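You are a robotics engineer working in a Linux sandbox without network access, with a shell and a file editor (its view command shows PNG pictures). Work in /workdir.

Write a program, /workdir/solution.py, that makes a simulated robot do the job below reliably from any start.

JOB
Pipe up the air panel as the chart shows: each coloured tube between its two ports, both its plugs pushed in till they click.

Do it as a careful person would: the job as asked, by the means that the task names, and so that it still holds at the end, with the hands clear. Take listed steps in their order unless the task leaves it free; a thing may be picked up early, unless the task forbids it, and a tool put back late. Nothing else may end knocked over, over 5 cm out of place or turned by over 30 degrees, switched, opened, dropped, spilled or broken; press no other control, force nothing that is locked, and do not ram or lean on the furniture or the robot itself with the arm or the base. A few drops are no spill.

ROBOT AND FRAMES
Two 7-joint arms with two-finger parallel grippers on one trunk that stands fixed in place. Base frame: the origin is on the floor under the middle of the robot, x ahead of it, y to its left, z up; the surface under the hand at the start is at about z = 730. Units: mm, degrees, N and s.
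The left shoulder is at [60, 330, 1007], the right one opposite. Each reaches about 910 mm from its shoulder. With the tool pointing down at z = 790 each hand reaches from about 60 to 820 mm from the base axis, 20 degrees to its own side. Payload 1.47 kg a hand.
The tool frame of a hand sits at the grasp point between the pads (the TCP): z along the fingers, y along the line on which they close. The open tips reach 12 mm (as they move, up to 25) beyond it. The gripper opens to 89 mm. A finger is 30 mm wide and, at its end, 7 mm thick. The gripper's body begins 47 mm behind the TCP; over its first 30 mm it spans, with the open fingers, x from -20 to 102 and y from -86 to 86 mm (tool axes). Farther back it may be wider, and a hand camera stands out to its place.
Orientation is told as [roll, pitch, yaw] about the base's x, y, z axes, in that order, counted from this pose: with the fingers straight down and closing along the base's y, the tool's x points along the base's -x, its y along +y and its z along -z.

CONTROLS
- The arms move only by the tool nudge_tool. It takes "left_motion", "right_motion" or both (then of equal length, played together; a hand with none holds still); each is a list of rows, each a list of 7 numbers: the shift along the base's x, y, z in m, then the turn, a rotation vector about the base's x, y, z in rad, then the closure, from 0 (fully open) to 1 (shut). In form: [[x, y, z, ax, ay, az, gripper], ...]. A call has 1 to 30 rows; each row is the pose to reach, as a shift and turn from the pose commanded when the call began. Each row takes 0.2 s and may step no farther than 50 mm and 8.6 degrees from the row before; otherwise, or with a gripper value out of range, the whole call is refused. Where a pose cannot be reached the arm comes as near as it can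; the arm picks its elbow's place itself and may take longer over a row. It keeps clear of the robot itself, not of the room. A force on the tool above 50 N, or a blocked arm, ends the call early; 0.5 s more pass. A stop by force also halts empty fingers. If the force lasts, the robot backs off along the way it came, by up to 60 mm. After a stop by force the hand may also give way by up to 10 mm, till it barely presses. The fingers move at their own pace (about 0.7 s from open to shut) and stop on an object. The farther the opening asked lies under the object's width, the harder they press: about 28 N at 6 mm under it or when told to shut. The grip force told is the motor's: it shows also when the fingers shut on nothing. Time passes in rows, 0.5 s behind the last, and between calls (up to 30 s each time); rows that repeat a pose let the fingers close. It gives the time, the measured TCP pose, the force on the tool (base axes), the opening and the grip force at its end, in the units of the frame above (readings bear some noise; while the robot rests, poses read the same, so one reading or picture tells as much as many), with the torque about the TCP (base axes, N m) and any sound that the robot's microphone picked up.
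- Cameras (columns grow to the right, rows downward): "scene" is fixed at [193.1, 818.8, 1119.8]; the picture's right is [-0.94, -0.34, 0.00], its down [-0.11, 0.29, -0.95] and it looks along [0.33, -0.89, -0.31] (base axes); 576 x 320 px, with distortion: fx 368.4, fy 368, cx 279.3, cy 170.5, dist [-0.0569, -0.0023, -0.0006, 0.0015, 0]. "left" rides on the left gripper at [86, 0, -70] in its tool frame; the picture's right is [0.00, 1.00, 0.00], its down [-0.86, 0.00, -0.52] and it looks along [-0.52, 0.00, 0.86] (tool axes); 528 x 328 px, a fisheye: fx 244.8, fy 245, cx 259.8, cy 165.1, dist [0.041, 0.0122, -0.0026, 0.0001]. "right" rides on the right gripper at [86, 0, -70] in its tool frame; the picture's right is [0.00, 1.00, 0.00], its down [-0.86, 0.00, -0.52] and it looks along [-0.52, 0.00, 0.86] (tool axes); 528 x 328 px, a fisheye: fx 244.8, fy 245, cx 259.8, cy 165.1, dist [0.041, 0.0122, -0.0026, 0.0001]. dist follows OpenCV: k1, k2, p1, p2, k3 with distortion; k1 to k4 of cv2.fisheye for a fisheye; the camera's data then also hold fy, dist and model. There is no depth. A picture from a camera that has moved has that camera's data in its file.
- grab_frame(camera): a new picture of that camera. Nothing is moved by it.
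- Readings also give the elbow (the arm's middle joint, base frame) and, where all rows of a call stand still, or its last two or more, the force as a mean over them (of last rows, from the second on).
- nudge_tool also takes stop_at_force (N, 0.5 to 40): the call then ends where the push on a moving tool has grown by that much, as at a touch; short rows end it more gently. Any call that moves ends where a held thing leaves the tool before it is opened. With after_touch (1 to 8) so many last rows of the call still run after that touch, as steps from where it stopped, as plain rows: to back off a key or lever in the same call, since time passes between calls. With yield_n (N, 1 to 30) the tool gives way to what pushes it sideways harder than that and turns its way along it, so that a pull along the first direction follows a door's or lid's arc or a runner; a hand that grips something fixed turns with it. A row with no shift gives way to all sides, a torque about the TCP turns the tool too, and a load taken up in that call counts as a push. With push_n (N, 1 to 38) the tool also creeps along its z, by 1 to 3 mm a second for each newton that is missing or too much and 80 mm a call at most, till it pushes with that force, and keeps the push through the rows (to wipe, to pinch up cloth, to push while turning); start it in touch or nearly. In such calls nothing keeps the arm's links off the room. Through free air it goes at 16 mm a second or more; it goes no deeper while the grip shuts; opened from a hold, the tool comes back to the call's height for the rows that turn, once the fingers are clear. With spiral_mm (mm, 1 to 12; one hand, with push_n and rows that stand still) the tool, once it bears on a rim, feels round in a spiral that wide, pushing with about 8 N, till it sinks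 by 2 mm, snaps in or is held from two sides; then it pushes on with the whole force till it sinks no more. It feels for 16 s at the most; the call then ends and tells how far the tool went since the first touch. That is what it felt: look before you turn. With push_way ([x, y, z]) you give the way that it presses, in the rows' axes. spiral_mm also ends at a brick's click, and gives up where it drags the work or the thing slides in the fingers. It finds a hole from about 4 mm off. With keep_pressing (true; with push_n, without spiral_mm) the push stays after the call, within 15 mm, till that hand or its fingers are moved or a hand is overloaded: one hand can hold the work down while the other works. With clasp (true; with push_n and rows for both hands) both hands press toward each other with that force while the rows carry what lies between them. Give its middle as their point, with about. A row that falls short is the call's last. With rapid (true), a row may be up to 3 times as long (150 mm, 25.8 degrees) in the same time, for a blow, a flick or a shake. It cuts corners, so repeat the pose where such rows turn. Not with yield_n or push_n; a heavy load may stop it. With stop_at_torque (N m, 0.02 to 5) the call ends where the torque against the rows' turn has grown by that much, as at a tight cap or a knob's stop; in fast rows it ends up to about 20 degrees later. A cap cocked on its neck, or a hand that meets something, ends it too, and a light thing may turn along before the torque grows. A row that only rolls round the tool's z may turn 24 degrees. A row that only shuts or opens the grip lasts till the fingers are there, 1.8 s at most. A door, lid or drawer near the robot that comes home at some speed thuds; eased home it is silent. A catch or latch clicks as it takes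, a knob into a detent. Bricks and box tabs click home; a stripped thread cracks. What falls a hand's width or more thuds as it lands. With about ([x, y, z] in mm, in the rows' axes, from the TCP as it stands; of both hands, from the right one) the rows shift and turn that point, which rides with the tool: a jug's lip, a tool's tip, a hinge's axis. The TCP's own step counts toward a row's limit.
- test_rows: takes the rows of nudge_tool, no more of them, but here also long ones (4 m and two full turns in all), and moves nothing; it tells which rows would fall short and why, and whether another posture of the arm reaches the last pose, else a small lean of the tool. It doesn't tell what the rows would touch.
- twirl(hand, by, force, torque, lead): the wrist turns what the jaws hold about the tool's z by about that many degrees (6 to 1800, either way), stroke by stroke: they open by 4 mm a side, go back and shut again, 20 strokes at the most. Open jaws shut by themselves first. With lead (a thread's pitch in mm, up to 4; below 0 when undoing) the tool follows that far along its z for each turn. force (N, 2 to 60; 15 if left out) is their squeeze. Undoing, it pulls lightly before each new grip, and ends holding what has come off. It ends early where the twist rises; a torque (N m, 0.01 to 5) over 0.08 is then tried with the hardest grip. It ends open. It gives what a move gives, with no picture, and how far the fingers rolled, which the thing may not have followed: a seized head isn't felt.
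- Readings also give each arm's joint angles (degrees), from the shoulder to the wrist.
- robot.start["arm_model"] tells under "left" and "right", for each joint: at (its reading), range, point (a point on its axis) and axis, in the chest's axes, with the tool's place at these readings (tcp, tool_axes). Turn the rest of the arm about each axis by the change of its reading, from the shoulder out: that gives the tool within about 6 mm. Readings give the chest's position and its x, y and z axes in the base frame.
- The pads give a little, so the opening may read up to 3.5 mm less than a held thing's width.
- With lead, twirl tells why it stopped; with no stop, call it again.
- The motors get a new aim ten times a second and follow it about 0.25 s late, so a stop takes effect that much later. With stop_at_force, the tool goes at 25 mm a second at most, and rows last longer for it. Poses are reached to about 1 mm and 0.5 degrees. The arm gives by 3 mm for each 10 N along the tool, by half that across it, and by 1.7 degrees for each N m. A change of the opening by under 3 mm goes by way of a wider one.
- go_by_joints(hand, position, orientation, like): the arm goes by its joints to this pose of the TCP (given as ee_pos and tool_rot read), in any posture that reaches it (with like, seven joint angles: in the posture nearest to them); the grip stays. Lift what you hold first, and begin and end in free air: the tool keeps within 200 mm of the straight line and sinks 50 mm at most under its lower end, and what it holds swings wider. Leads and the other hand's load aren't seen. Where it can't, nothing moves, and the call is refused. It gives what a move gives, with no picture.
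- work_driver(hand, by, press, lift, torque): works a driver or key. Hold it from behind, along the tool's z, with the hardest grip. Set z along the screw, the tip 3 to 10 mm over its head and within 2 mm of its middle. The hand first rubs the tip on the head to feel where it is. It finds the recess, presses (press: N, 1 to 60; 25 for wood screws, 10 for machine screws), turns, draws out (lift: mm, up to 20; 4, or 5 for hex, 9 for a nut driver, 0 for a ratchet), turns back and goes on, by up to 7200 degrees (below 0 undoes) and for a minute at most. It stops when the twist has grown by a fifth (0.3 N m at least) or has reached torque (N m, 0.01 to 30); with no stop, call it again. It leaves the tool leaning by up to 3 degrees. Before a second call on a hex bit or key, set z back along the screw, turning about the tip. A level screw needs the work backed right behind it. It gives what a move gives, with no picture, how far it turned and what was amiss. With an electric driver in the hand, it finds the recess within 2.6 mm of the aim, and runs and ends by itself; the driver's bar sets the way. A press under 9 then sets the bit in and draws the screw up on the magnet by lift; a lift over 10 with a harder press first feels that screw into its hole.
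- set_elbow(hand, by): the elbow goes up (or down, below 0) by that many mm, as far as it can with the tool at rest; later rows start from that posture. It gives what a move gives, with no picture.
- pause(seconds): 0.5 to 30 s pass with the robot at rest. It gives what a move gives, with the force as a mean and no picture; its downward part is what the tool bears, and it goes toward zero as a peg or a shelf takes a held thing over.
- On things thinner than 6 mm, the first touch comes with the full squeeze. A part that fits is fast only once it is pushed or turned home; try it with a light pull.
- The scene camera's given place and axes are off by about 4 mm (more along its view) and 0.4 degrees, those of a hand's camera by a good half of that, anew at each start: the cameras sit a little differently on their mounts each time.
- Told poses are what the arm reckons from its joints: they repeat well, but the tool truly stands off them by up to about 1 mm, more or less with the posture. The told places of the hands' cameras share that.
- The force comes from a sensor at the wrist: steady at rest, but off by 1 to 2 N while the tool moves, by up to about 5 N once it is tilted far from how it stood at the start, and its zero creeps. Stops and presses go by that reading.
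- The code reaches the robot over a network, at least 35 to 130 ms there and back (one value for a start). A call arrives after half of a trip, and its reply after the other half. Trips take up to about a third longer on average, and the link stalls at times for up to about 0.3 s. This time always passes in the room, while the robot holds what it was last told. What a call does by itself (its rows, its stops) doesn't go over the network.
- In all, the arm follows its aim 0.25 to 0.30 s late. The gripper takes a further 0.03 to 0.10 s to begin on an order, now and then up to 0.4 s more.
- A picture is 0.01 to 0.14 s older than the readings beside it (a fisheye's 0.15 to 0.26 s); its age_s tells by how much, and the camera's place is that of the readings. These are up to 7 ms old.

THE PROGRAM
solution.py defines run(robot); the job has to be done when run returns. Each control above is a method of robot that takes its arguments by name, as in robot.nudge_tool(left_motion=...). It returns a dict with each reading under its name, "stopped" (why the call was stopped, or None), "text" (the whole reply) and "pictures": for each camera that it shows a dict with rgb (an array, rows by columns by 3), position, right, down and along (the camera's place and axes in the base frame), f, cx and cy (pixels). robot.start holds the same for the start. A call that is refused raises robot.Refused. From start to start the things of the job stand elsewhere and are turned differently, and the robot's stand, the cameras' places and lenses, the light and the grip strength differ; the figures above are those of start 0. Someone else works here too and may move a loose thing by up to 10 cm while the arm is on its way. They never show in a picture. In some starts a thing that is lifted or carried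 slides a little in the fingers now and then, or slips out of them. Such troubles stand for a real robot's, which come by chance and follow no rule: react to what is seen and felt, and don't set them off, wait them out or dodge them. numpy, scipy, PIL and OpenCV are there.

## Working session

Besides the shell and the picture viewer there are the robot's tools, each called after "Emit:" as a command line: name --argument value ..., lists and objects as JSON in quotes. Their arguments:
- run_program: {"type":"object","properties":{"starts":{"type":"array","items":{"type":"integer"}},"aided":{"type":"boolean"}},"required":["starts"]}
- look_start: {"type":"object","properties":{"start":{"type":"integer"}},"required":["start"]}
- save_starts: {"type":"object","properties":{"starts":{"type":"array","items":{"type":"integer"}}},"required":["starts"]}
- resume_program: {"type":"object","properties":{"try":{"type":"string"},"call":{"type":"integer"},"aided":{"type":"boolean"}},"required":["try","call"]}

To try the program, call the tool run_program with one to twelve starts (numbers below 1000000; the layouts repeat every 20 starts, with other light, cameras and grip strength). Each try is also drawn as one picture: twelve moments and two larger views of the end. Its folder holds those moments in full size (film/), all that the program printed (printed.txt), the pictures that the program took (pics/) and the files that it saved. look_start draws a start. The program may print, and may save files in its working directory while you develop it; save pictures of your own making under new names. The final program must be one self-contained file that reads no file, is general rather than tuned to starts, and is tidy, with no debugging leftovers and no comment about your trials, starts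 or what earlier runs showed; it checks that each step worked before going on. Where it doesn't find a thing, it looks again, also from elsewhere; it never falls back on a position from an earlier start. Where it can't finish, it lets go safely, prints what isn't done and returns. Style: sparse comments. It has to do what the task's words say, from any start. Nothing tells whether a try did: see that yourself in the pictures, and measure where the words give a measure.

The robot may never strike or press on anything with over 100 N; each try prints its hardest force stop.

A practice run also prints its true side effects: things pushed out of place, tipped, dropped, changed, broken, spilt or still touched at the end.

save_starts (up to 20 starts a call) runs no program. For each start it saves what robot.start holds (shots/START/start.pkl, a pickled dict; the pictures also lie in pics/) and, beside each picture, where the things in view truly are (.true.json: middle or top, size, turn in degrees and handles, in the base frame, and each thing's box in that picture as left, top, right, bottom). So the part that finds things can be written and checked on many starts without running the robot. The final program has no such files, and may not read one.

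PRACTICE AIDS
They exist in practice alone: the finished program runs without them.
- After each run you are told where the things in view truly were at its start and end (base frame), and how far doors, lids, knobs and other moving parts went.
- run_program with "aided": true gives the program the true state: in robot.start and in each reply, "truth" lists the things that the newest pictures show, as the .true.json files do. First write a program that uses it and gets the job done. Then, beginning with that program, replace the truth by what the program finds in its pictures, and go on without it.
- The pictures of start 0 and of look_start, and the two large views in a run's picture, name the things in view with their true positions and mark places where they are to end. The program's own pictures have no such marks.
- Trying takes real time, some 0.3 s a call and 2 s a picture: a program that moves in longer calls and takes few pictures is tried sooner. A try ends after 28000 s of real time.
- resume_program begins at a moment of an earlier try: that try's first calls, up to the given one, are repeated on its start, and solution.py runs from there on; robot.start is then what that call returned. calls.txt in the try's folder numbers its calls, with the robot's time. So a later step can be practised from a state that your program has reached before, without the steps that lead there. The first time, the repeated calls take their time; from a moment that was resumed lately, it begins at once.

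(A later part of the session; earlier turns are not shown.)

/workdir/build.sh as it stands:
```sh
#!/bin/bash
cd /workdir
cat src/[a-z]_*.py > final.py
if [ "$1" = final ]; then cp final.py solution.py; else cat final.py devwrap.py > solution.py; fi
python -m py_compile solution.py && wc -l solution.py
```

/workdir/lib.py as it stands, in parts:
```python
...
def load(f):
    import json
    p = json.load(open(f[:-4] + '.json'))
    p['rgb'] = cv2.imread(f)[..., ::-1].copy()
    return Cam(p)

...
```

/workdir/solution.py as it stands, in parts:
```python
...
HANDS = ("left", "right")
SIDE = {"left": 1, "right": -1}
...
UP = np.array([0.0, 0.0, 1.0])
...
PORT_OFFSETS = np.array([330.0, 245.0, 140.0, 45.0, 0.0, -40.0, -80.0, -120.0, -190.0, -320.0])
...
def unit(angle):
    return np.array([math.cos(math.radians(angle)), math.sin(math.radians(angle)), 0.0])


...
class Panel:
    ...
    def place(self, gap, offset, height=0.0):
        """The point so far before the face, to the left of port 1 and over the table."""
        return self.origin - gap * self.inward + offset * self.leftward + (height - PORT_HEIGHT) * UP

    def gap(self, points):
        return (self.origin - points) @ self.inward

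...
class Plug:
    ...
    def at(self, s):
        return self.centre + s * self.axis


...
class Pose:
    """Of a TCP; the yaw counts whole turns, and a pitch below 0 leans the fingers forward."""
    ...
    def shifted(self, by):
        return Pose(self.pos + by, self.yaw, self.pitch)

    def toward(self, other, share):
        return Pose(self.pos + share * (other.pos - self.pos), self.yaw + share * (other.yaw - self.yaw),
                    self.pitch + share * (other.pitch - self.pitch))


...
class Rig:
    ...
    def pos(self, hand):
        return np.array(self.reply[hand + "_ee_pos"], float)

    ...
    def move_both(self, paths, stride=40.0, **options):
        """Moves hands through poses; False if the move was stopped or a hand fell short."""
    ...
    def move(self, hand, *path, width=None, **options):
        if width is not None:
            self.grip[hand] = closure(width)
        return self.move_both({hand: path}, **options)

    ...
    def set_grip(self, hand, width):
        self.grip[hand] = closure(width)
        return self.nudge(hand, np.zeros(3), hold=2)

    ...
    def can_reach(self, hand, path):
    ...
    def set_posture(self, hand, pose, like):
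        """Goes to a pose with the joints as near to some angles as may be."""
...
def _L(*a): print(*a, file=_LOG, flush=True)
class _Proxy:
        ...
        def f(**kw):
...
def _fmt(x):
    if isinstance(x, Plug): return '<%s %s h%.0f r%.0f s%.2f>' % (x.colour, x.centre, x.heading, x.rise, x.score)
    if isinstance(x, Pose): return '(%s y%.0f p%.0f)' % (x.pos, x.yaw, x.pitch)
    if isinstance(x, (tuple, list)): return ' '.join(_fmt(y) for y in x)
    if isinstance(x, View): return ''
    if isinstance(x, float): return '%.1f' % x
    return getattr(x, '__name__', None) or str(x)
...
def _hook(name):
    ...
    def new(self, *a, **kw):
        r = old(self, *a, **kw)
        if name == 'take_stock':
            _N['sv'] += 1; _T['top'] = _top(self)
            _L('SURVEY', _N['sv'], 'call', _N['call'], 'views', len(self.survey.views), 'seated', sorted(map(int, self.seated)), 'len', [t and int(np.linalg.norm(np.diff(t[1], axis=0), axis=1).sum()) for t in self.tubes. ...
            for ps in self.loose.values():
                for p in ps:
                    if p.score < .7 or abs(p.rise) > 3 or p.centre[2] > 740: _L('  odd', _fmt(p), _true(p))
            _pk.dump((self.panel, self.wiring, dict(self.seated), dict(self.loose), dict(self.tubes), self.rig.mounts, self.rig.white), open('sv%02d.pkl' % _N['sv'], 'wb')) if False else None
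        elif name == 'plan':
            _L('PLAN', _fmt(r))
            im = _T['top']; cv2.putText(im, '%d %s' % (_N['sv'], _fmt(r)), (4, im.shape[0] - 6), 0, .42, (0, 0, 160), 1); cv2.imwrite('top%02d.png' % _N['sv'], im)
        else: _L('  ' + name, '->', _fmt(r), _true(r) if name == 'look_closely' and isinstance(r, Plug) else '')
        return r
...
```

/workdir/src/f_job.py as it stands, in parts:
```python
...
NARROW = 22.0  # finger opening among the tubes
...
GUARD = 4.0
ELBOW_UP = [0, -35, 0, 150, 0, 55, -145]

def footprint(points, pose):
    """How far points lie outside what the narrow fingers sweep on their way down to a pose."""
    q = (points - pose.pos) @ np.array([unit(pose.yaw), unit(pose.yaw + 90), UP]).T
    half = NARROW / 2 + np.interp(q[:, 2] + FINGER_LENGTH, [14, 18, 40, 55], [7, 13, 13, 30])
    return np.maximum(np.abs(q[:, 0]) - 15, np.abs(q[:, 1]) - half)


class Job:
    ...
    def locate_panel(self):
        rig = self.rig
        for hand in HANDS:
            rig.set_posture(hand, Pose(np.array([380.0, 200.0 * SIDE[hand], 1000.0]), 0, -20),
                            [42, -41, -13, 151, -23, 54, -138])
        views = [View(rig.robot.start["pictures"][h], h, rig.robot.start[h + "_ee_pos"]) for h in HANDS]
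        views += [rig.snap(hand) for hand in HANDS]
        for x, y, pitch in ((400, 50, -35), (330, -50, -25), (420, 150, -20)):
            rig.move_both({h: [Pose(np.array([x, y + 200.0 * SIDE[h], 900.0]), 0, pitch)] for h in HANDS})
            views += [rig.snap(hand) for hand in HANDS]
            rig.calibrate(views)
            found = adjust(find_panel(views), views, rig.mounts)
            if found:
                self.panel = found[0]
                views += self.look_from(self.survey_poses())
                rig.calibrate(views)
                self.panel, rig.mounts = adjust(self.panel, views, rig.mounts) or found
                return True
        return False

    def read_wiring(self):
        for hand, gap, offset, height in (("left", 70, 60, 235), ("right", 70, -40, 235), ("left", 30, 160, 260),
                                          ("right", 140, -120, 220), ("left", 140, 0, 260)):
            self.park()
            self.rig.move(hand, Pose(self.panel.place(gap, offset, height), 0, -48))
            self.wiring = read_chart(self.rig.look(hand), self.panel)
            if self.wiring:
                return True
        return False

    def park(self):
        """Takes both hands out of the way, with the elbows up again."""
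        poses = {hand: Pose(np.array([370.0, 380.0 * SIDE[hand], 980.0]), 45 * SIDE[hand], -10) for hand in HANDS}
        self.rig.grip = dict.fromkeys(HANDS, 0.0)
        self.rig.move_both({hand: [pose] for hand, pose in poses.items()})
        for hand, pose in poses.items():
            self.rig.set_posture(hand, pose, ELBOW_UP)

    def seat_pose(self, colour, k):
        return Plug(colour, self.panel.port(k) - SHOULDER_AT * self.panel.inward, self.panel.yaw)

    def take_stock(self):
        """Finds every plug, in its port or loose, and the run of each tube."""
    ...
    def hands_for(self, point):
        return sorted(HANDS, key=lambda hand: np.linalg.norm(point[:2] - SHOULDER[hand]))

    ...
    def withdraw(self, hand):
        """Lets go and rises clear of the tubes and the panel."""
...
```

View /workdir/v/a.png

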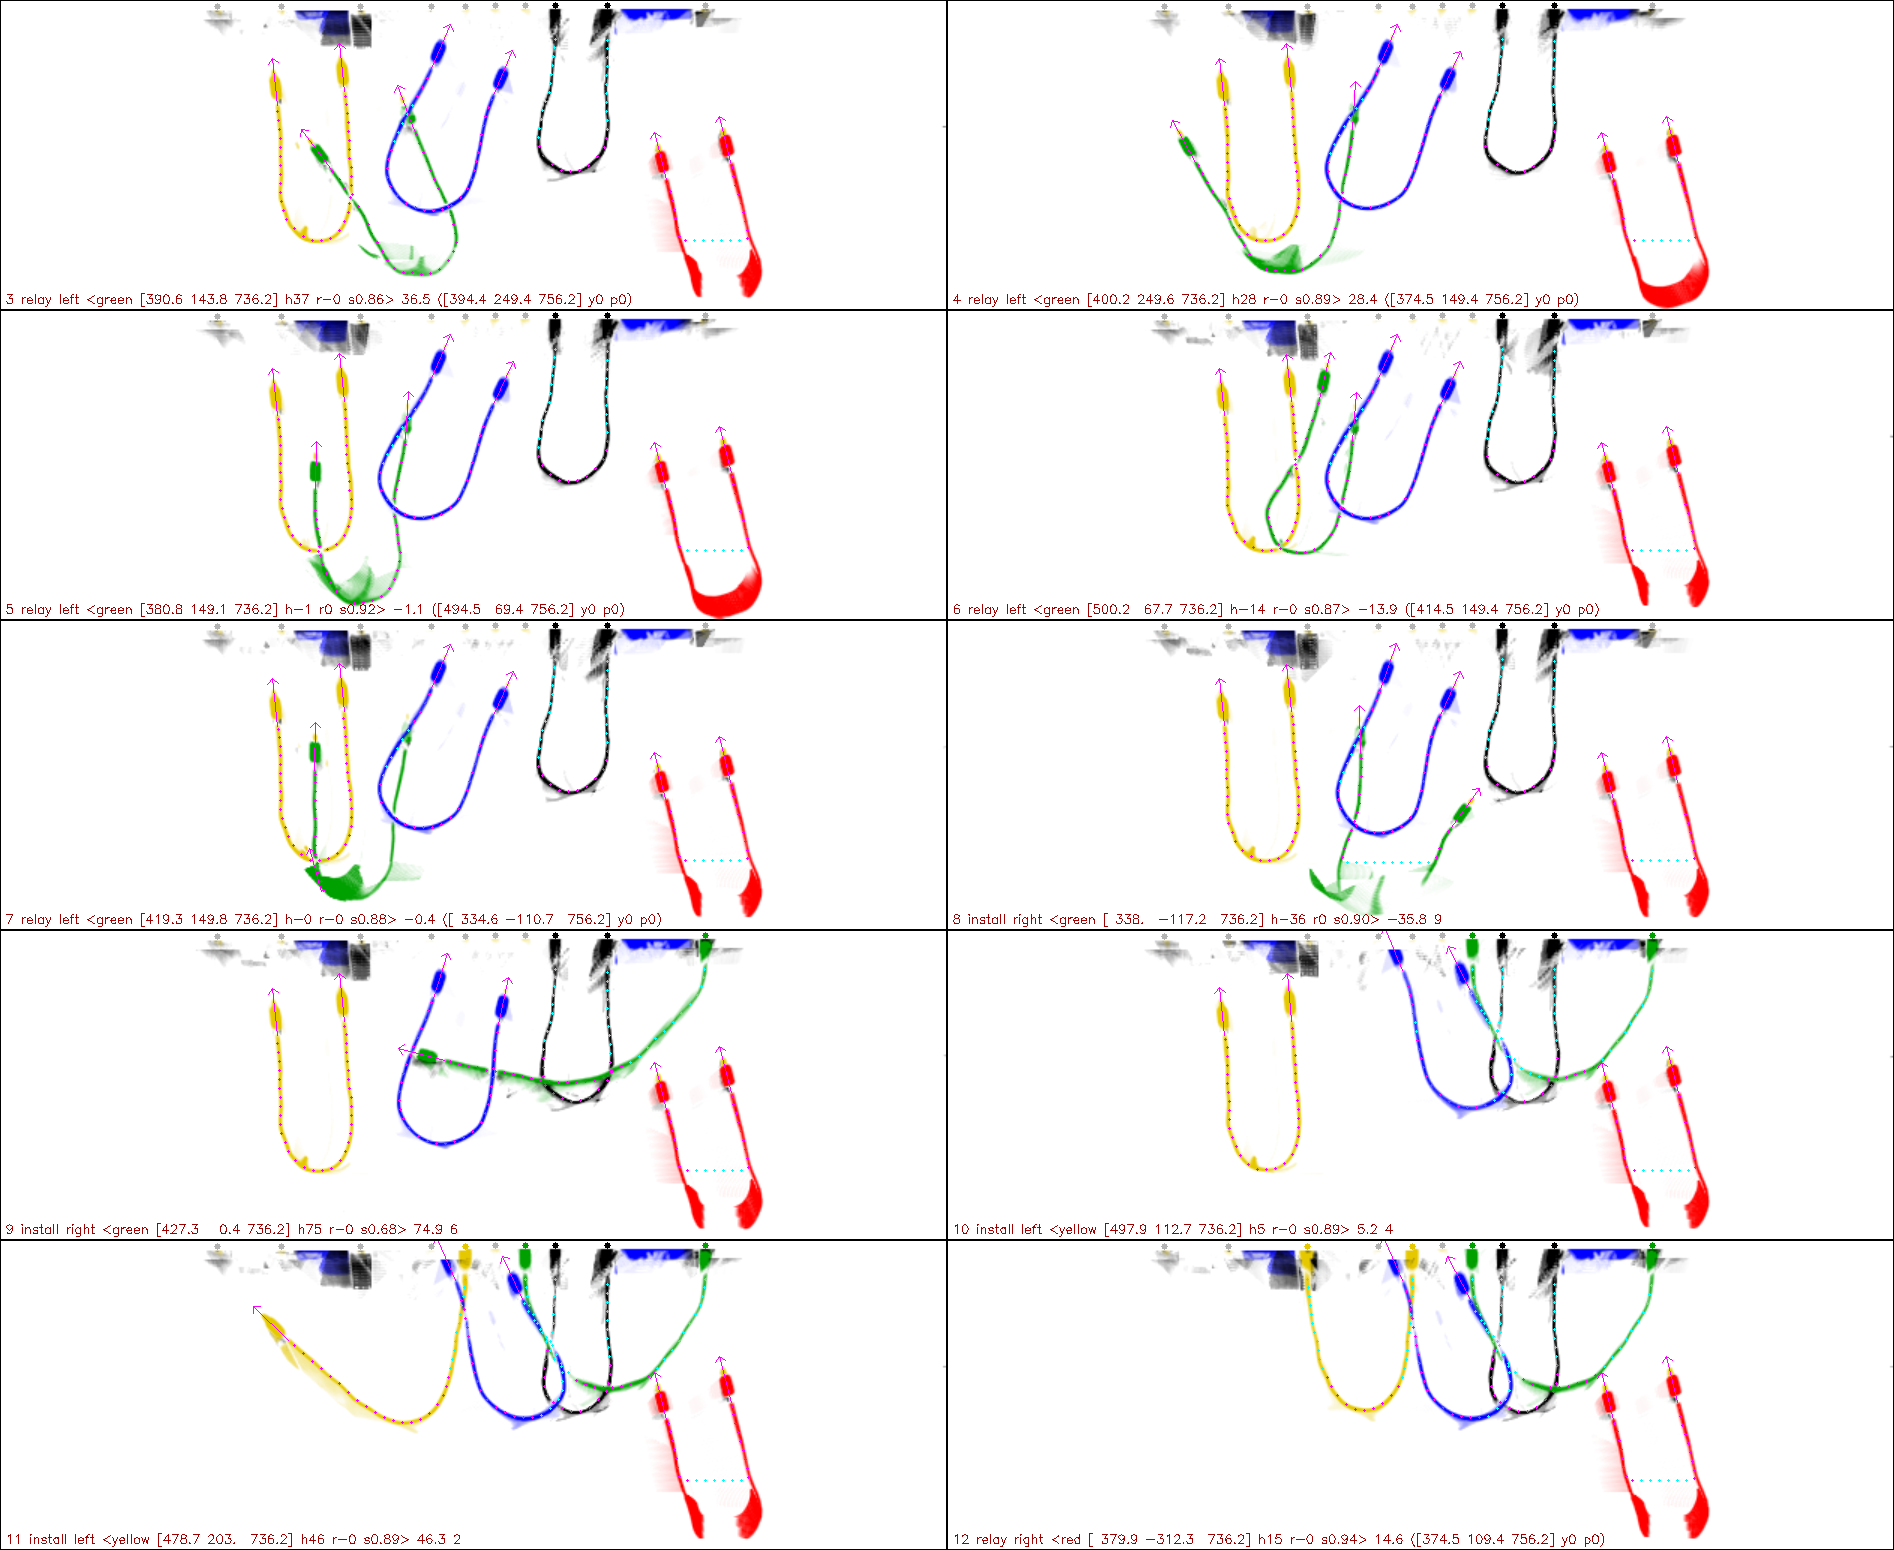

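```bash
cd /workdir && grep -n "PLAN install left <blue \[462.6" runs/009_start10/log.txt; awk '/PLAN install left <blue \[462.6/{f=1} f{print; n++} n>16{exit}' runs/009_start10/log.txt | cut -c1-220; echo ...; tail -32 runs/009_start10/log.txt | cut -c1-220; python tops.py runs/009_start10 7 16
```

```text
194:PLAN install left <blue [462.6  94.3 737. ] h14 r0 s0.87> 14.5 0
PLAN install left <blue [462.6  94.3 737. ] h14 r0 s0.87> 14.5 0
    #248 t=440 l [486.4, 161.9, 846.5] [-0.1, 12.1, 14.3] F [-0.6, 0.3, 0.5] w 88.3 j [12, 6, -150]   
    #250 t=441 l [456.0, 92.3, 832.4] [0.3, 0.0, 14.5] F [0.0, 0.8, 0.6] w 88.3 j [21, 10, -132]   
  look_closely -> <blue [461.7  94.3 736.9] h15 r-0 s0.92> true [463.0, 95.0, 736.0] h15 tilt90
    #252 t=443 l [455.9, 93.8, 818.8] [-0.3, -0.1, 14.5] F [-0.4, 0.4, 1.3] w 22.4 j [20, 10, -132]   
    #253 t=446 l [456.3, 92.3, 756.6] [0.2, 0.1, 14.5] F [0.1, 0.5, 0.8] w 22.4 j [21, 9, -129]   
    #254 t=447 l [456.3, 92.3, 756.7] [0.2, 0.1, 14.5] F [0.2, 0.1, 1.2] w 12.7 j [21, 9, -129]   
  pick -> <blue [  5.8   0.  -19.7] h0 r0 s0.00> 
    #255 t=449 l [455.4, 93.0, 756.9] [0.3, -0.2, 14.5] F [0.0, 0.7, 2.1] w 12.7 j [-12, 42, -110]  stopped in row 1 (left hand): the force on the tool changed by as much 
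  carry -> False 
    #256 t=450 l [455.1, 92.8, 757.8] [0.3, -0.2, 14.5] F [0.2, 0.6, 0.9] w 12.7 j [-12, 42, -110]   
    #257 t=452 l [455.2, 92.8, 757.8] [0.1, 0.2, 14.5] F [0.0, 0.7, 0.9] w 23.6 j [-13, 43, -110]   
    #258 t=454 l [455.2, 92.1, 880.8] [0.0, 0.1, 14.4] F [0.1, 0.6, 1.0] w 23.6 j [-26, 59, -126]   
    #259 t=455 l [415.6, 93.0, 940.8] [-0.2, 0.0, 0.0] F [0.1, 0.5, 0.7] w 88.7 j [-27, 57, -156]   
  install -> False 
    #267 t=468 l [369.8, 379.7, 979.5] [0.2, -10.1, 44.8] F [0.0, 0.5, 0.7] w 88.7 j [-4, 0, -136]   
    #268 t=469 r [370.4, -379.8, 980.1] [0.0, -10.1, -44.9] F [-0.1, -1.1, 0.2] w 88.7 j [-5, 0, -137]   
...
    #350 t=624 l [516.9, 194.8, 795.9] [0.2, 0.2, -0.4] F [-1.0, 1.1, 0.7] w 12.7 j [125, -84, -115] snap stopped in row 13 (left hand): the force on the tool changed by as muc 
  insert -> True 
    #351 t=625 l [516.9, 194.8, 795.9] [0.2, 0.2, 0.1] F [0.2, 1.2, 0.9] w 23.6 j [125, -84, -114]   
    #352 t=627 l [517.3, 194.8, 880.5] [-0.2, -0.2, 0.1] F [-0.1, 0.5, 1.0] w 23.6 j [126, -74, -115]   
    #353 t=628 l [414.7, 195.1, 940.0] [-0.2, -0.1, -0.4] F [0.2, 0.9, 1.0] w 88.7 j [119, -62, -105]   
  install -> True 
    #361 t=642 l [370.6, 379.5, 979.7] [0.0, -9.8, 45.0] F [0.4, 0.5, 0.8] w 88.7 j [-4, 0, -136]   
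    #362 t=643 r [370.1, -379.4, 980.0] [-0.2, -10.2, -45.2] F [-0.5, -0.5, 0.2] w 88.7 j [-9, 3, -138]   
SURVEY 15 call 362 views 4 seated [0, 3, 6, 7, 8, 9] len [437, 431, 419, 420, 419]
  odd <yellow [444.3 462.6 737. ] h-26 r0 s0.67> true [445.0, 463.0, 736.0] h-26 tilt90
      test left_ left hand would fall short: row 2, 3 (row 2: joint 7 at its end (1 is at the shoulder); short by 23.0 mm and 7.0 degrees; another posture of the arm reaches the last pose)
PLAN relay right <red [ 397.6 -180.9  736.9] h8 r-0 s0.92> 8.5 ([ 305.  -130.6  757. ] y-0 p0)
    #366 t=648 r [444.9, -235.3, 846.5] [0.3, 12.1, 8.5] F [-0.5, -0.8, -0.4] w 88.7 j [113, -91, -138]   
    #368 t=649 r [391.3, -181.3, 832.2] [-0.3, 0.1, 8.8] F [-0.4, -0.9, -0.4] w 88.7 j [106, -81, -123]   
  look_closely -> <red [ 397.1 -180.3  736.9] h8 r-0 s0.93> true [398.0, -180.0, 736.0] h9 tilt90
    #370 t=650 r [391.6, -181.5, 819.2] [0.2, 0.2, 8.2] F [-0.6, -0.7, -0.4] w 22.4 j [108, -85, -122]   
    #371 t=653 r [391.1, -181.4, 756.6] [-0.2, -0.1, 8.3] F [-0.5, -1.1, -0.3] w 22.4 j [119, -101, -117]   
    #372 t=655 r [391.1, -181.5, 756.5] [-0.2, -0.1, 8.3] F [-0.4, -0.7, -0.1] w 12.7 j [119, -101, -117]   
  pick -> <red [  6.    0.  -19.7] h0 r-0 s0.00> 
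    #373 t=664 r [305.5, -131.0, 757.5] [0.2, -0.2, 0.1] F [-0.4, -0.8, -0.3] w 12.7 j [124, -95, -97]   
  carry -> True 
    #374 t=666 r [305.4, -131.0, 757.5] [0.2, -0.2, 0.2] F [-0.3, -0.9, -0.1] w 23.6 j [124, -95, -97]   
    #375 t=668 r [304.8, -130.9, 880.8] [0.2, -0.2, 0.2] F [-0.5, -1.0, -0.2] w 23.6 j [102, -60, -104]   
    #376 t=669 r [305.5, -130.3, 939.9] [0.0, 0.0, -0.3] F [-0.4, -0.9, -0.3] w 88.7 j [101, -52, -105]   
  relay -> True 
    #384 t=682 l [370.1, 380.0, 979.4] [0.2, -10.0, 44.8] F [-0.1, 0.5, 1.3] w 88.7 j [-4, 0, -136]   
    #385 t=684 r [370.3, -380.2, 980.0] [-0.2, -10.1, -44.8] F [-0.2, -0.7, 0.0] w 88.7 j [-4, 0, -136]   
SURVEY 16 call 385 views 4 seated [0, 3, 6, 7, 8, 9] len [85, 431, 421, 420, 420]
  odd <yellow [443.9 462.1 736.9] h-26 r-0 s0.66> true [445.0, 463.0, 736.0] h-26 tilt90
      test left_ left hand would fall short: row 2, 3 (row 2: joint 7 at its end (1 is at the shoulder); short by 23.0 mm and 7.0 degrees; another posture of the arm reaches the last pose)
PLAN None
END real 1288 s
```

View /workdir/v/a.png

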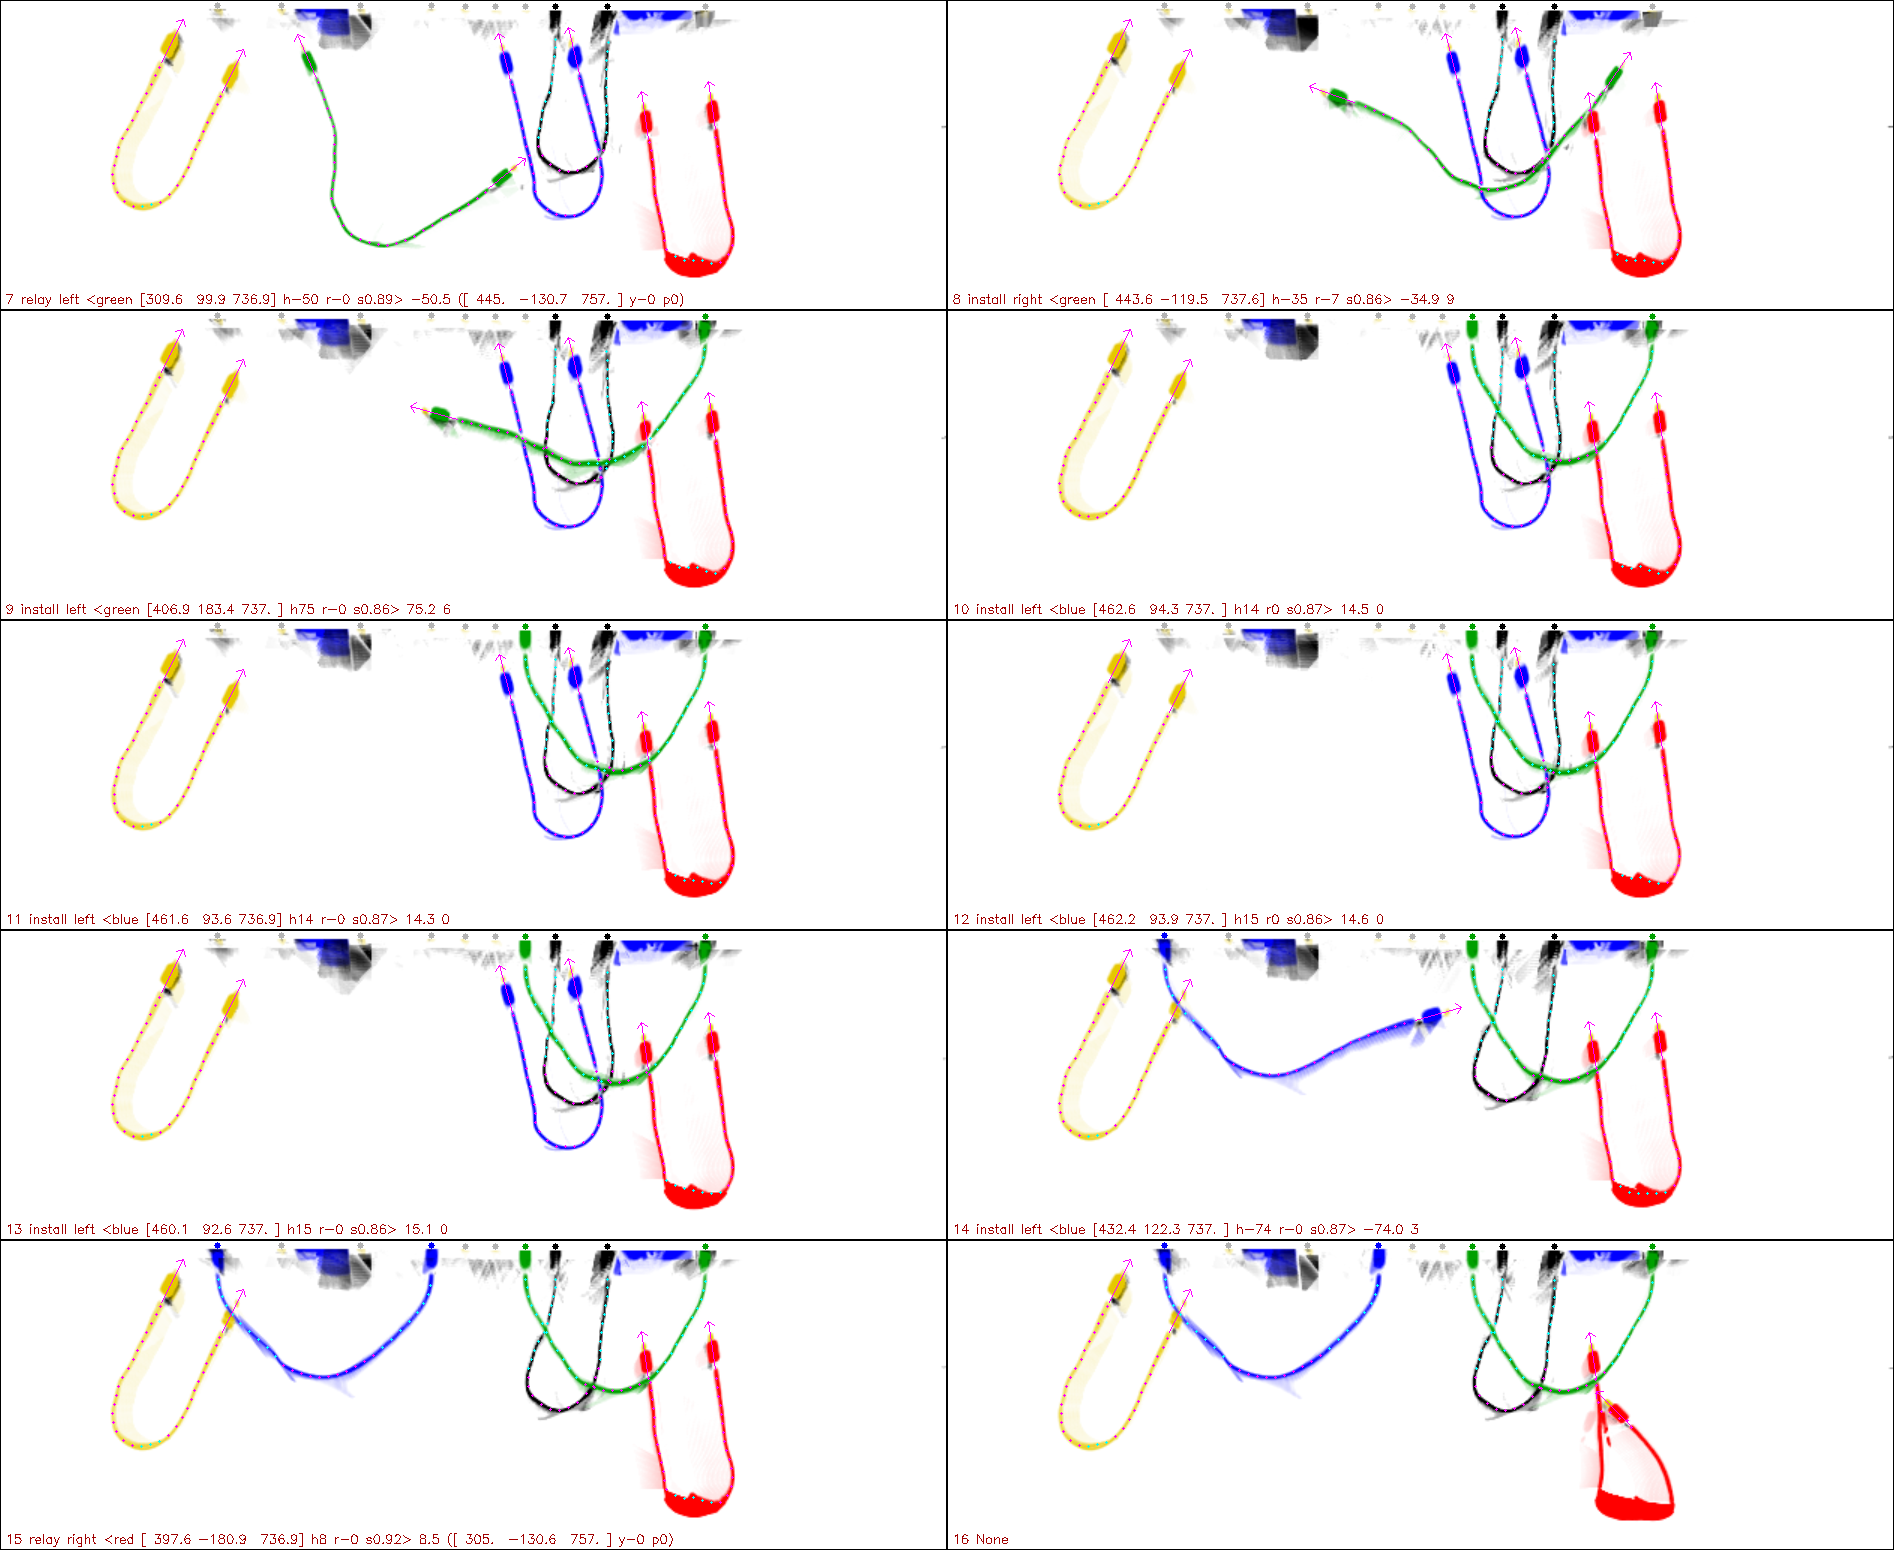

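```bash
cd /workdir && cat > kin.py <<'E'
import pickle,numpy as np
from scipy.spatial.transform import Rotation as Ro
from scipy.optimize import least_squares
np.set_printoptions(precision=0,suppress=True,linewidth=200)
S=pickle.load(open('shots/0/start.pkl','rb'))
def fk(hand,q,all=False):
    m=S['arm_model'][hand]; R=np.eye(3); t=np.zeros(3); P=[]
    for a,p,ax,v in zip(m['at'],m['point'],m['axis'],q):
        p=np.array(p); r=Ro.from_rotvec(np.array(ax)*np.radians(v-a)).as_matrix()
        P.append(R@p+t+[0,0,1007]); t=R@(p-r@p)+t; R=R@r
    out=R@np.array(m['tcp'])+t+[0,0,1007], R@np.array(m['tool_axes']).T
    return (*out,P) if all else out
def swivel(hand,q):
    _,_,P=fk(hand,q,True); s,e,w=P[0],P[3],P[4]
    n=(w-s)/np.linalg.norm(w-s); u=np.array([0,0,1.])-n*n[2]; u/=np.linalg.norm(u); v=np.cross(u,n)*(1 if hand=='left' else -1)
    return np.degrees(np.arctan2((e-s)@v,(e-s)@u))
if __name__=='__main__':
    import sys
    R=pickle.load(open(sys.argv[1]+'/rec.pkl','rb')); a,b=int(sys.argv[2]),int(sys.argv[3]); last={}
    for i,(n,s) in enumerate(R):
        if n in('grab_frame','test_rows') or s=='refused' or not a<=i+1<=b: continue
        for h in sys.argv[4:]:
            p=np.array(s[h+'_ee_pos']); q=np.array(s[h+'_joint angles'])
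            if h in last and np.abs(q-last[h]).max()<3: continue
            last[h]=q
            print(i+1,n[:2],h[0],p,np.array(s[h+'_tool_rot'][1:]),q,'psi %.0f'%swivel(h,q))
E
python kin.py runs/009_start10 60 200 left
```

```text
60 nu l [370. 380. 980.] [-10.  45.] [  -5.  -39.    0.  150.   -8.   61. -137.] psi 0
73 nu l [ 385.  470. 1001.] [20.  0.] [  64.  -30.  -69.  116.  -27.   97. -175.] psi 34
76 nu l [305. 270. 970.] [-10.   0.] [  53.  -64.  -28.  159.  -32.   75. -135.] psi 44
79 nu l [370. 380. 980.] [-10.  45.] [  39.  -48.  -35.  148.  -35.   72. -112.] psi 37
80 go l [370. 380. 980.] [-10.  45.] [  -5.  -38.   -0.  150.   -8.   61. -136.] psi 0
85 nu l [502. 323. 847.] [ 12. -18.] [ 116.  -39. -104.  118.  -41.   72. -166.] psi 39
87 nu l [440. 281. 832.] [ -0. -18.] [  93.  -35.  -86.  142.  -46.   51. -157.] psi 35
89 nu l [441. 280. 818.] [  0. -18.] [  96.  -34.  -90.  142.  -48.   49. -156.] psi 34
90 nu l [440. 280. 756.] [  0. -18.] [ 111.  -35. -108.  142.  -58.   41. -150.] psi 33
92 nu l [366. 129. 757.] [-0. -0.] [ 141.  -20. -114.  148.  -41.   29. -117.] psi 18
94 nu l [366. 130. 881.] [-0. -0.] [  98.  -28.  -63.  144.  -32.   53. -122.] psi 27
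95 nu l [365. 129. 940.] [0. 0.] [  94.  -33.  -54.  138.  -29.   66. -122.] psi 31
96 nu l [ 386.  470. 1000.] [20.  0.] [  76.  -48.  -70.  114.  -38.  107. -162.] psi 57
99 nu l [305. 270. 970.] [-10.   0.] [  62.  -68.  -33.  158.  -38.   80. -129.] psi 54
102 nu l [370. 380. 980.] [-10.  45.] [  48.  -54.  -41.  147.  -42.   77. -106.] psi 47
103 go l [370. 380. 980.] [-10.  45.] [  -5.  -38.    0.  150.   -7.   61. -137.] psi 0
107 nu l [440. 158. 846.] [ 12. -32.] [ 136.  -28. -106.  125.  -30.   64. -164.] psi 27
109 nu l [370. 131. 832.] [ -0. -32.] [ 110.  -26.  -79.  146.  -36.   45. -152.] psi 26
111 nu l [369. 131. 819.] [  0. -32.] [ 114.  -24.  -83.  147.  -36.   42. -152.] psi 24
112 nu l [369. 131. 757.] [  0. -32.] [ 141.  -22. -114.  147.  -44.   31. -147.] psi 20
114 nu l [305. 109. 756.] [-0.  0.] [ 112.    6.  -67.  158.   15.   21. -149.] psi -5
117 nu l [304. 110. 881.] [-0.  0.] [  93.  -31.  -50.  151.  -30.   54. -114.] psi 26
118 nu l [306. 109. 941.] [0. 0.] [  92.  -37.  -45.  145.  -27.   66. -114.] psi 31
119 nu l [ 385.  470. 1000.] [20.  0.] [  77.  -51.  -69.  114.  -40.  108. -160.] psi 60
122 nu l [305. 269. 970.] [-10.  -0.] [  64.  -69.  -34.  158.  -39.   82. -128.] psi 57
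125 nu l [370. 380. 980.] [-10.  45.] [  51.  -55.  -42.  147.  -43.   79. -104.] psi 49
126 go l [370. 380. 980.] [-10.  45.] [  -5.  -39.   -0.  150.   -8.   61. -137.] psi 0
131 nu l [373.  92. 847.] [ 12. -59.] [ 139.  -40.  -92.  129.  -44.   71. -166.] psi 41
133 nu l [298. 102. 831.] [  0. -60.] [ 116.  -42.  -74.  152.  -52.   56. -156.] psi 42
135 nu l [298. 101. 819.] [  0. -60.] [ 118.  -42.  -78.  152.  -54.   54. -156.] psi 42
136 nu l [297. 102. 757.] [  0. -59.] [ 132.  -37.  -98.  152.  -64.   42. -150.] psi 37
138 nu l [385. 130. 758.] [0. 0.] [ 137.  -30. -111.  144.  -52.   36. -111.] psi 28
140 nu l [385. 130. 880.] [0. 0.] [ 107.  -32.  -72.  141.  -37.   56. -120.] psi 33
141 nu l [385. 130. 940.] [-0.  0.] [ 102.  -35.  -62.  135.  -34.   67. -120.] psi 36
142 nu l [ 386.  470. 1001.] [20. -0.] [  78.  -53.  -69.  114.  -41.  110. -159.] psi 63
145 nu l [305. 270. 970.] [-10.   0.] [  65.  -70.  -34.  158.  -40.   83. -126.] psi 58
148 nu l [370. 380. 980.] [-10.  45.] [  52.  -56.  -42.  147.  -44.   80. -103.] psi 51
149 go l [370. 379. 979.] [-10.  45.] [  -5.  -39.    0.  150.   -8.   61. -136.] psi -0
153 nu l [453. 169. 846.] [ 12. -22.] [ 129.  -51.  -94.  120.  -49.   78. -143.] psi 53
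155 nu l [388. 130. 833.] [  0. -22.] [ 119.  -49.  -85.  140.  -58.   62. -129.] psi 50
158 nu l [388. 130. 756.] [  0. -22.] [ 129.  -50. -102.  141.  -70.   53. -123.] psi 49
160 nu l [306. 110. 757.] [-0. -0.] [130. -39. -98. 152. -65.  44. -92.] psi 38
162 nu l [304. 109. 880.] [ 0. -0.] [ 110.  -48.  -65.  149.  -47.   66. -100.] psi 47
163 nu l [306. 109. 940.] [-0.  0.] [ 109.  -51.  -56.  143.  -42.   75. -102.] psi 50
164 nu l [ 386.  470. 1001.] [20.  0.] [  85.  -66.  -65.  112.  -48.  119. -150.] psi 80
167 nu l [305. 269. 970.] [-10.   0.] [  77.  -78.  -39.  156.  -47.   92. -118.] psi 73
170 nu l [371. 380. 980.] [-10.  45.] [ 65. -67. -48. 145. -53.  91. -95.] psi 68
171 go l [370. 380. 980.] [-10.  45.] [  -5.  -38.    0.  150.   -7.   61. -137.] psi 0
175 nu l [381. 108. 847.] [ 12. -50.] [ 136.  -30.  -95.  130.  -35.   65. -167.] psi 31
177 nu l [305. 104. 831.] [  0. -51.] [ 113.  -36.  -73.  152.  -46.   51. -154.] psi 35
179 nu l [306. 105. 819.] [  0. -50.] [ 115.  -34.  -76.  152.  -47.   48. -153.] psi 34
180 nu l [305. 105. 757.] [ -0. -50.] [ 134.  -27. -101.  153.  -54.   33. -149.] psi 26
182 nu l [ 437. -117.  819.] [-0. -3.] [175. -82. -89.  93. -82.  91. -94.] psi 85
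183 nu l [ 437. -116.  758.] [ 0. -3.] [175. -87. -93.  94. -87.  87. -93.] psi 86
185 nu l [ 439. -115.  837.] [-0. -2.] [175. -74. -93.  93. -74.  86. -95.] psi 76
186 nu l [ 421. -115.  930.] [0. 0.] [175. -58. -94.  91. -58.  86. -96.] psi 64
187 nu l [ 385.  469. 1000.] [20.  0.] [  90.  -76.  -61.  112.  -52.  127. -144.] psi 92
190 nu l [305. 270. 970.] [-10.  -0.] [  86.  -85.  -41.  155.  -52.  100. -113.] psi 86
193 nu l [370. 380. 980.] [-10.  45.] [ 74. -76. -49. 144. -58. 100. -90.] psi 81
194 go l [370. 380. 980.] [-10.  45.] [  -5.  -38.   -0.  150.   -8.   61. -137.] psi 0
```

```bash
cd /workdir && cat > ed.py <<'E'
import re
class F:
    def __init__(s,p): s.p=p; s.s=open(p).read()
    def __enter__(s): return s
    def __exit__(s,t,*a):
        if t is None: open(s.p,'w').write(s.s)
    def rep(s,a,b,cnt=1):
        assert s.s.count(a)>=1,a
        s.s=s.s.replace(a,b,cnt)
    def span(s,name):
        m=re.search(r'^    def %s\(.*?(?=\n    def |\n    @|\n    # ----|\n\n[^ \n]|\Z)'%name,s.s,re.S|re.M); assert m,name
        return m.start(),m.end()
    def fn(s,name,new):
        a,b=s.span(name); s.s=s.s[:a]+(new.strip('\n')+'\n' if new else '')+s.s[b+(0 if new else 1):]
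    def before(s,name,new):
        a,b=s.span(name); s.s=s.s[:a]+new.strip('\n')+'\n\n'+s.s[a:]
E
python - <<'E'
from ed import F
with F('src/f_job.py') as f:
    f.rep('ELBOW_UP = [0, -35, 0, 150, 0, 55, -145]','ELBOW_OUT = [-122, 62, 135, 146, -48, 85, -130]')
    f.fn('park','''
    def park(self):
        """Takes both hands out of the way, and undoes the drift of their elbows."""
        poses = {hand: Pose(np.array([370.0, 380.0 * SIDE[hand], 980.0]), 15 * SIDE[hand], -10) for hand in HANDS}
        self.rig.grip = dict.fromkeys(HANDS, 0.0)
        self.rig.move_both({hand: [pose] for hand, pose in poses.items()})
        for hand, pose in poses.items():
            if np.abs(np.array(self.rig.reply[hand + "_joint angles"]) - ELBOW_OUT).max() > 20:
                self.rig.set_posture(hand, pose, ELBOW_OUT)
''')
    f.rep('''        for hand in HANDS:
            rig.set_posture(hand, Pose(np.array([380.0, 200.0 * SIDE[hand], 1000.0]), 0, -20),
                            [42, -41, -13, 151, -23, 54, -138])
''','''        self.park()
''')
    f.rep('''            self.park()
            self.rig.move(hand, Pose(self.panel.place(gap, offset, height), 0, -48))''','''            self.park()
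            self.rig.move(hand, Pose(self.panel.place(gap, offset, height), 0, -48))''')
E
cat > exp2.py <<'E'

# ---- experiment: hoist
def _hoist(self, colour):
    rig, panel = self.rig, self.panel
    ends, run = self.tubes[colour]
    arc = np.r_[0, np.cumsum(np.linalg.norm(np.diff(run, axis=0), axis=1))]
    others = np.concatenate([np.concatenate([t[1]] + [[p.at(s) for s in range(-24, 25, 4)] for p in t[0]]) for c, t in self.tubes.items() if t and c != colour])
    cands = []
    for i in range(8, len(run) - 8, 2):
        if panel.gap(run[i]) > 306 or run[i][2] > panel.table + 14: continue
        t = run[i + 5] - run[i - 5]; ang = math.degrees(math.atan2(t[1], t[0]))
        pose = Pose(np.r_[run[i][:2], panel.table + 25.5], ang)
        room = footprint(others, pose).min()
        if room < 3: continue
        cands.append((abs(arc[i] - arc[-1] / 2) + 3 * max(12 - room, 0), i, pose))
    cands.sort(key=lambda c: c[0])
    sites = []
    for o in range(-420, 421, 10):
        for g in (80, 100, 120):
            room = min(footprint(others, Pose(panel.place(g, o + d, 26.5), 0)).min() for d in (-45, -25, 25, 45))
            sites.append((10 * max(25 - room, 0) + .15 * abs(o - PORT_OFFSETS[list(self.wiring[colour])].mean()), o, g))
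    _, o, g = min(sites)
    for _, i, pose in cands[:30:3]:
        leg = min(arc[i], arc[-1] - arc[i]); leg = max(leg, 420 - leg) + 48 - 20
        for hand in self.hands_for((pose.pos + panel.place(300, o)) / 2):
            yaw = SIDE[hand] * (70 + ((pose.yaw * SIDE[hand] - 70 + 90) % 180 - 90))
            pinch = Pose(pose.pos, yaw)
            top = pinch.shifted((leg + 60) * UP + max(330 - pinch.pos[0], 0) * unit(0))
            over = Pose(panel.place(g - 24, o, 25 + leg + 60), 90 * SIDE[hand])
            touch = over.shifted(-55 * UP)
            end = Pose(panel.place(min(g - 24 + leg, 330), o, 25 + 15), 90 * SIDE[hand])
            if rig.can_reach(hand, [pinch.shifted(70 * UP), pinch, top, over, touch, end]): break
        else: continue
        break
    else:
        _L('no hoist', colour); return
    msg = 'HOIST %s %s s=%.0f/%.0f pinch %s site o=%d g=%d' % (colour, hand, arc[i], arc[-1], _fmt(pinch), o, g); _L(msg)
    im = _T['top']; cv2.putText(im, msg, (4, im.shape[0] - 6), 0, .42, (0, 0, 160), 1)
    for P, c in ((pinch.pos, (0, 0, 255)), (panel.place(g, o), (255, 0, 0))):
        u = ((P[:2] - self.survey.low) / 2 * 1.5).astype(int); cv2.circle(im, (im.shape[1] - u[1], im.shape[0] - u[0]), 7, c, 1)
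    cv2.imwrite('top%02d.png' % _N['sv'], im)
    rig.move(hand, pinch.shifted(130 * UP), pinch.shifted(62 * UP), width=NARROW)
    rig.move(hand, pinch.shifted(25 * UP))
    rig.move(hand, pinch, stop_at_force=GUARD)
    rig.set_grip(hand, 0)
    rig.move(hand, pinch.toward(top, .5), stop_at_force=GUARD)
    other = [h for h in HANDS if h != hand][0]
    rig.robot.grab_frame(camera='scene')
    rig.move(hand, top, stop_at_force=GUARD)
    rig.robot.grab_frame(camera='scene')
    rig.move(hand, over, stride=16)
    rig.robot.pause(seconds=2); rig.robot.grab_frame(camera='scene')
    rig.move(hand, touch, end, stride=10)
    self.withdraw(hand)
def _work(self):
    self.locate_panel()
    self.wiring = {'blue': (0, 3), 'red': (1, 5), 'yellow': (2, 4), 'green': (6, 9), 'black': (7, 8)}
    for c in ('green', 'blue', 'black'):
        self.take_stock()
        if self.tubes[c]: _hoist(self, c)
    self.take_stock(); cv2.imwrite('top%02d.png' % _N['sv'], _T['top'])
Job.work = _work
E
./build.sh && cat exp2.py >> solution.py && python -m py_compile solution.py
```

```text
1125 solution.py
```

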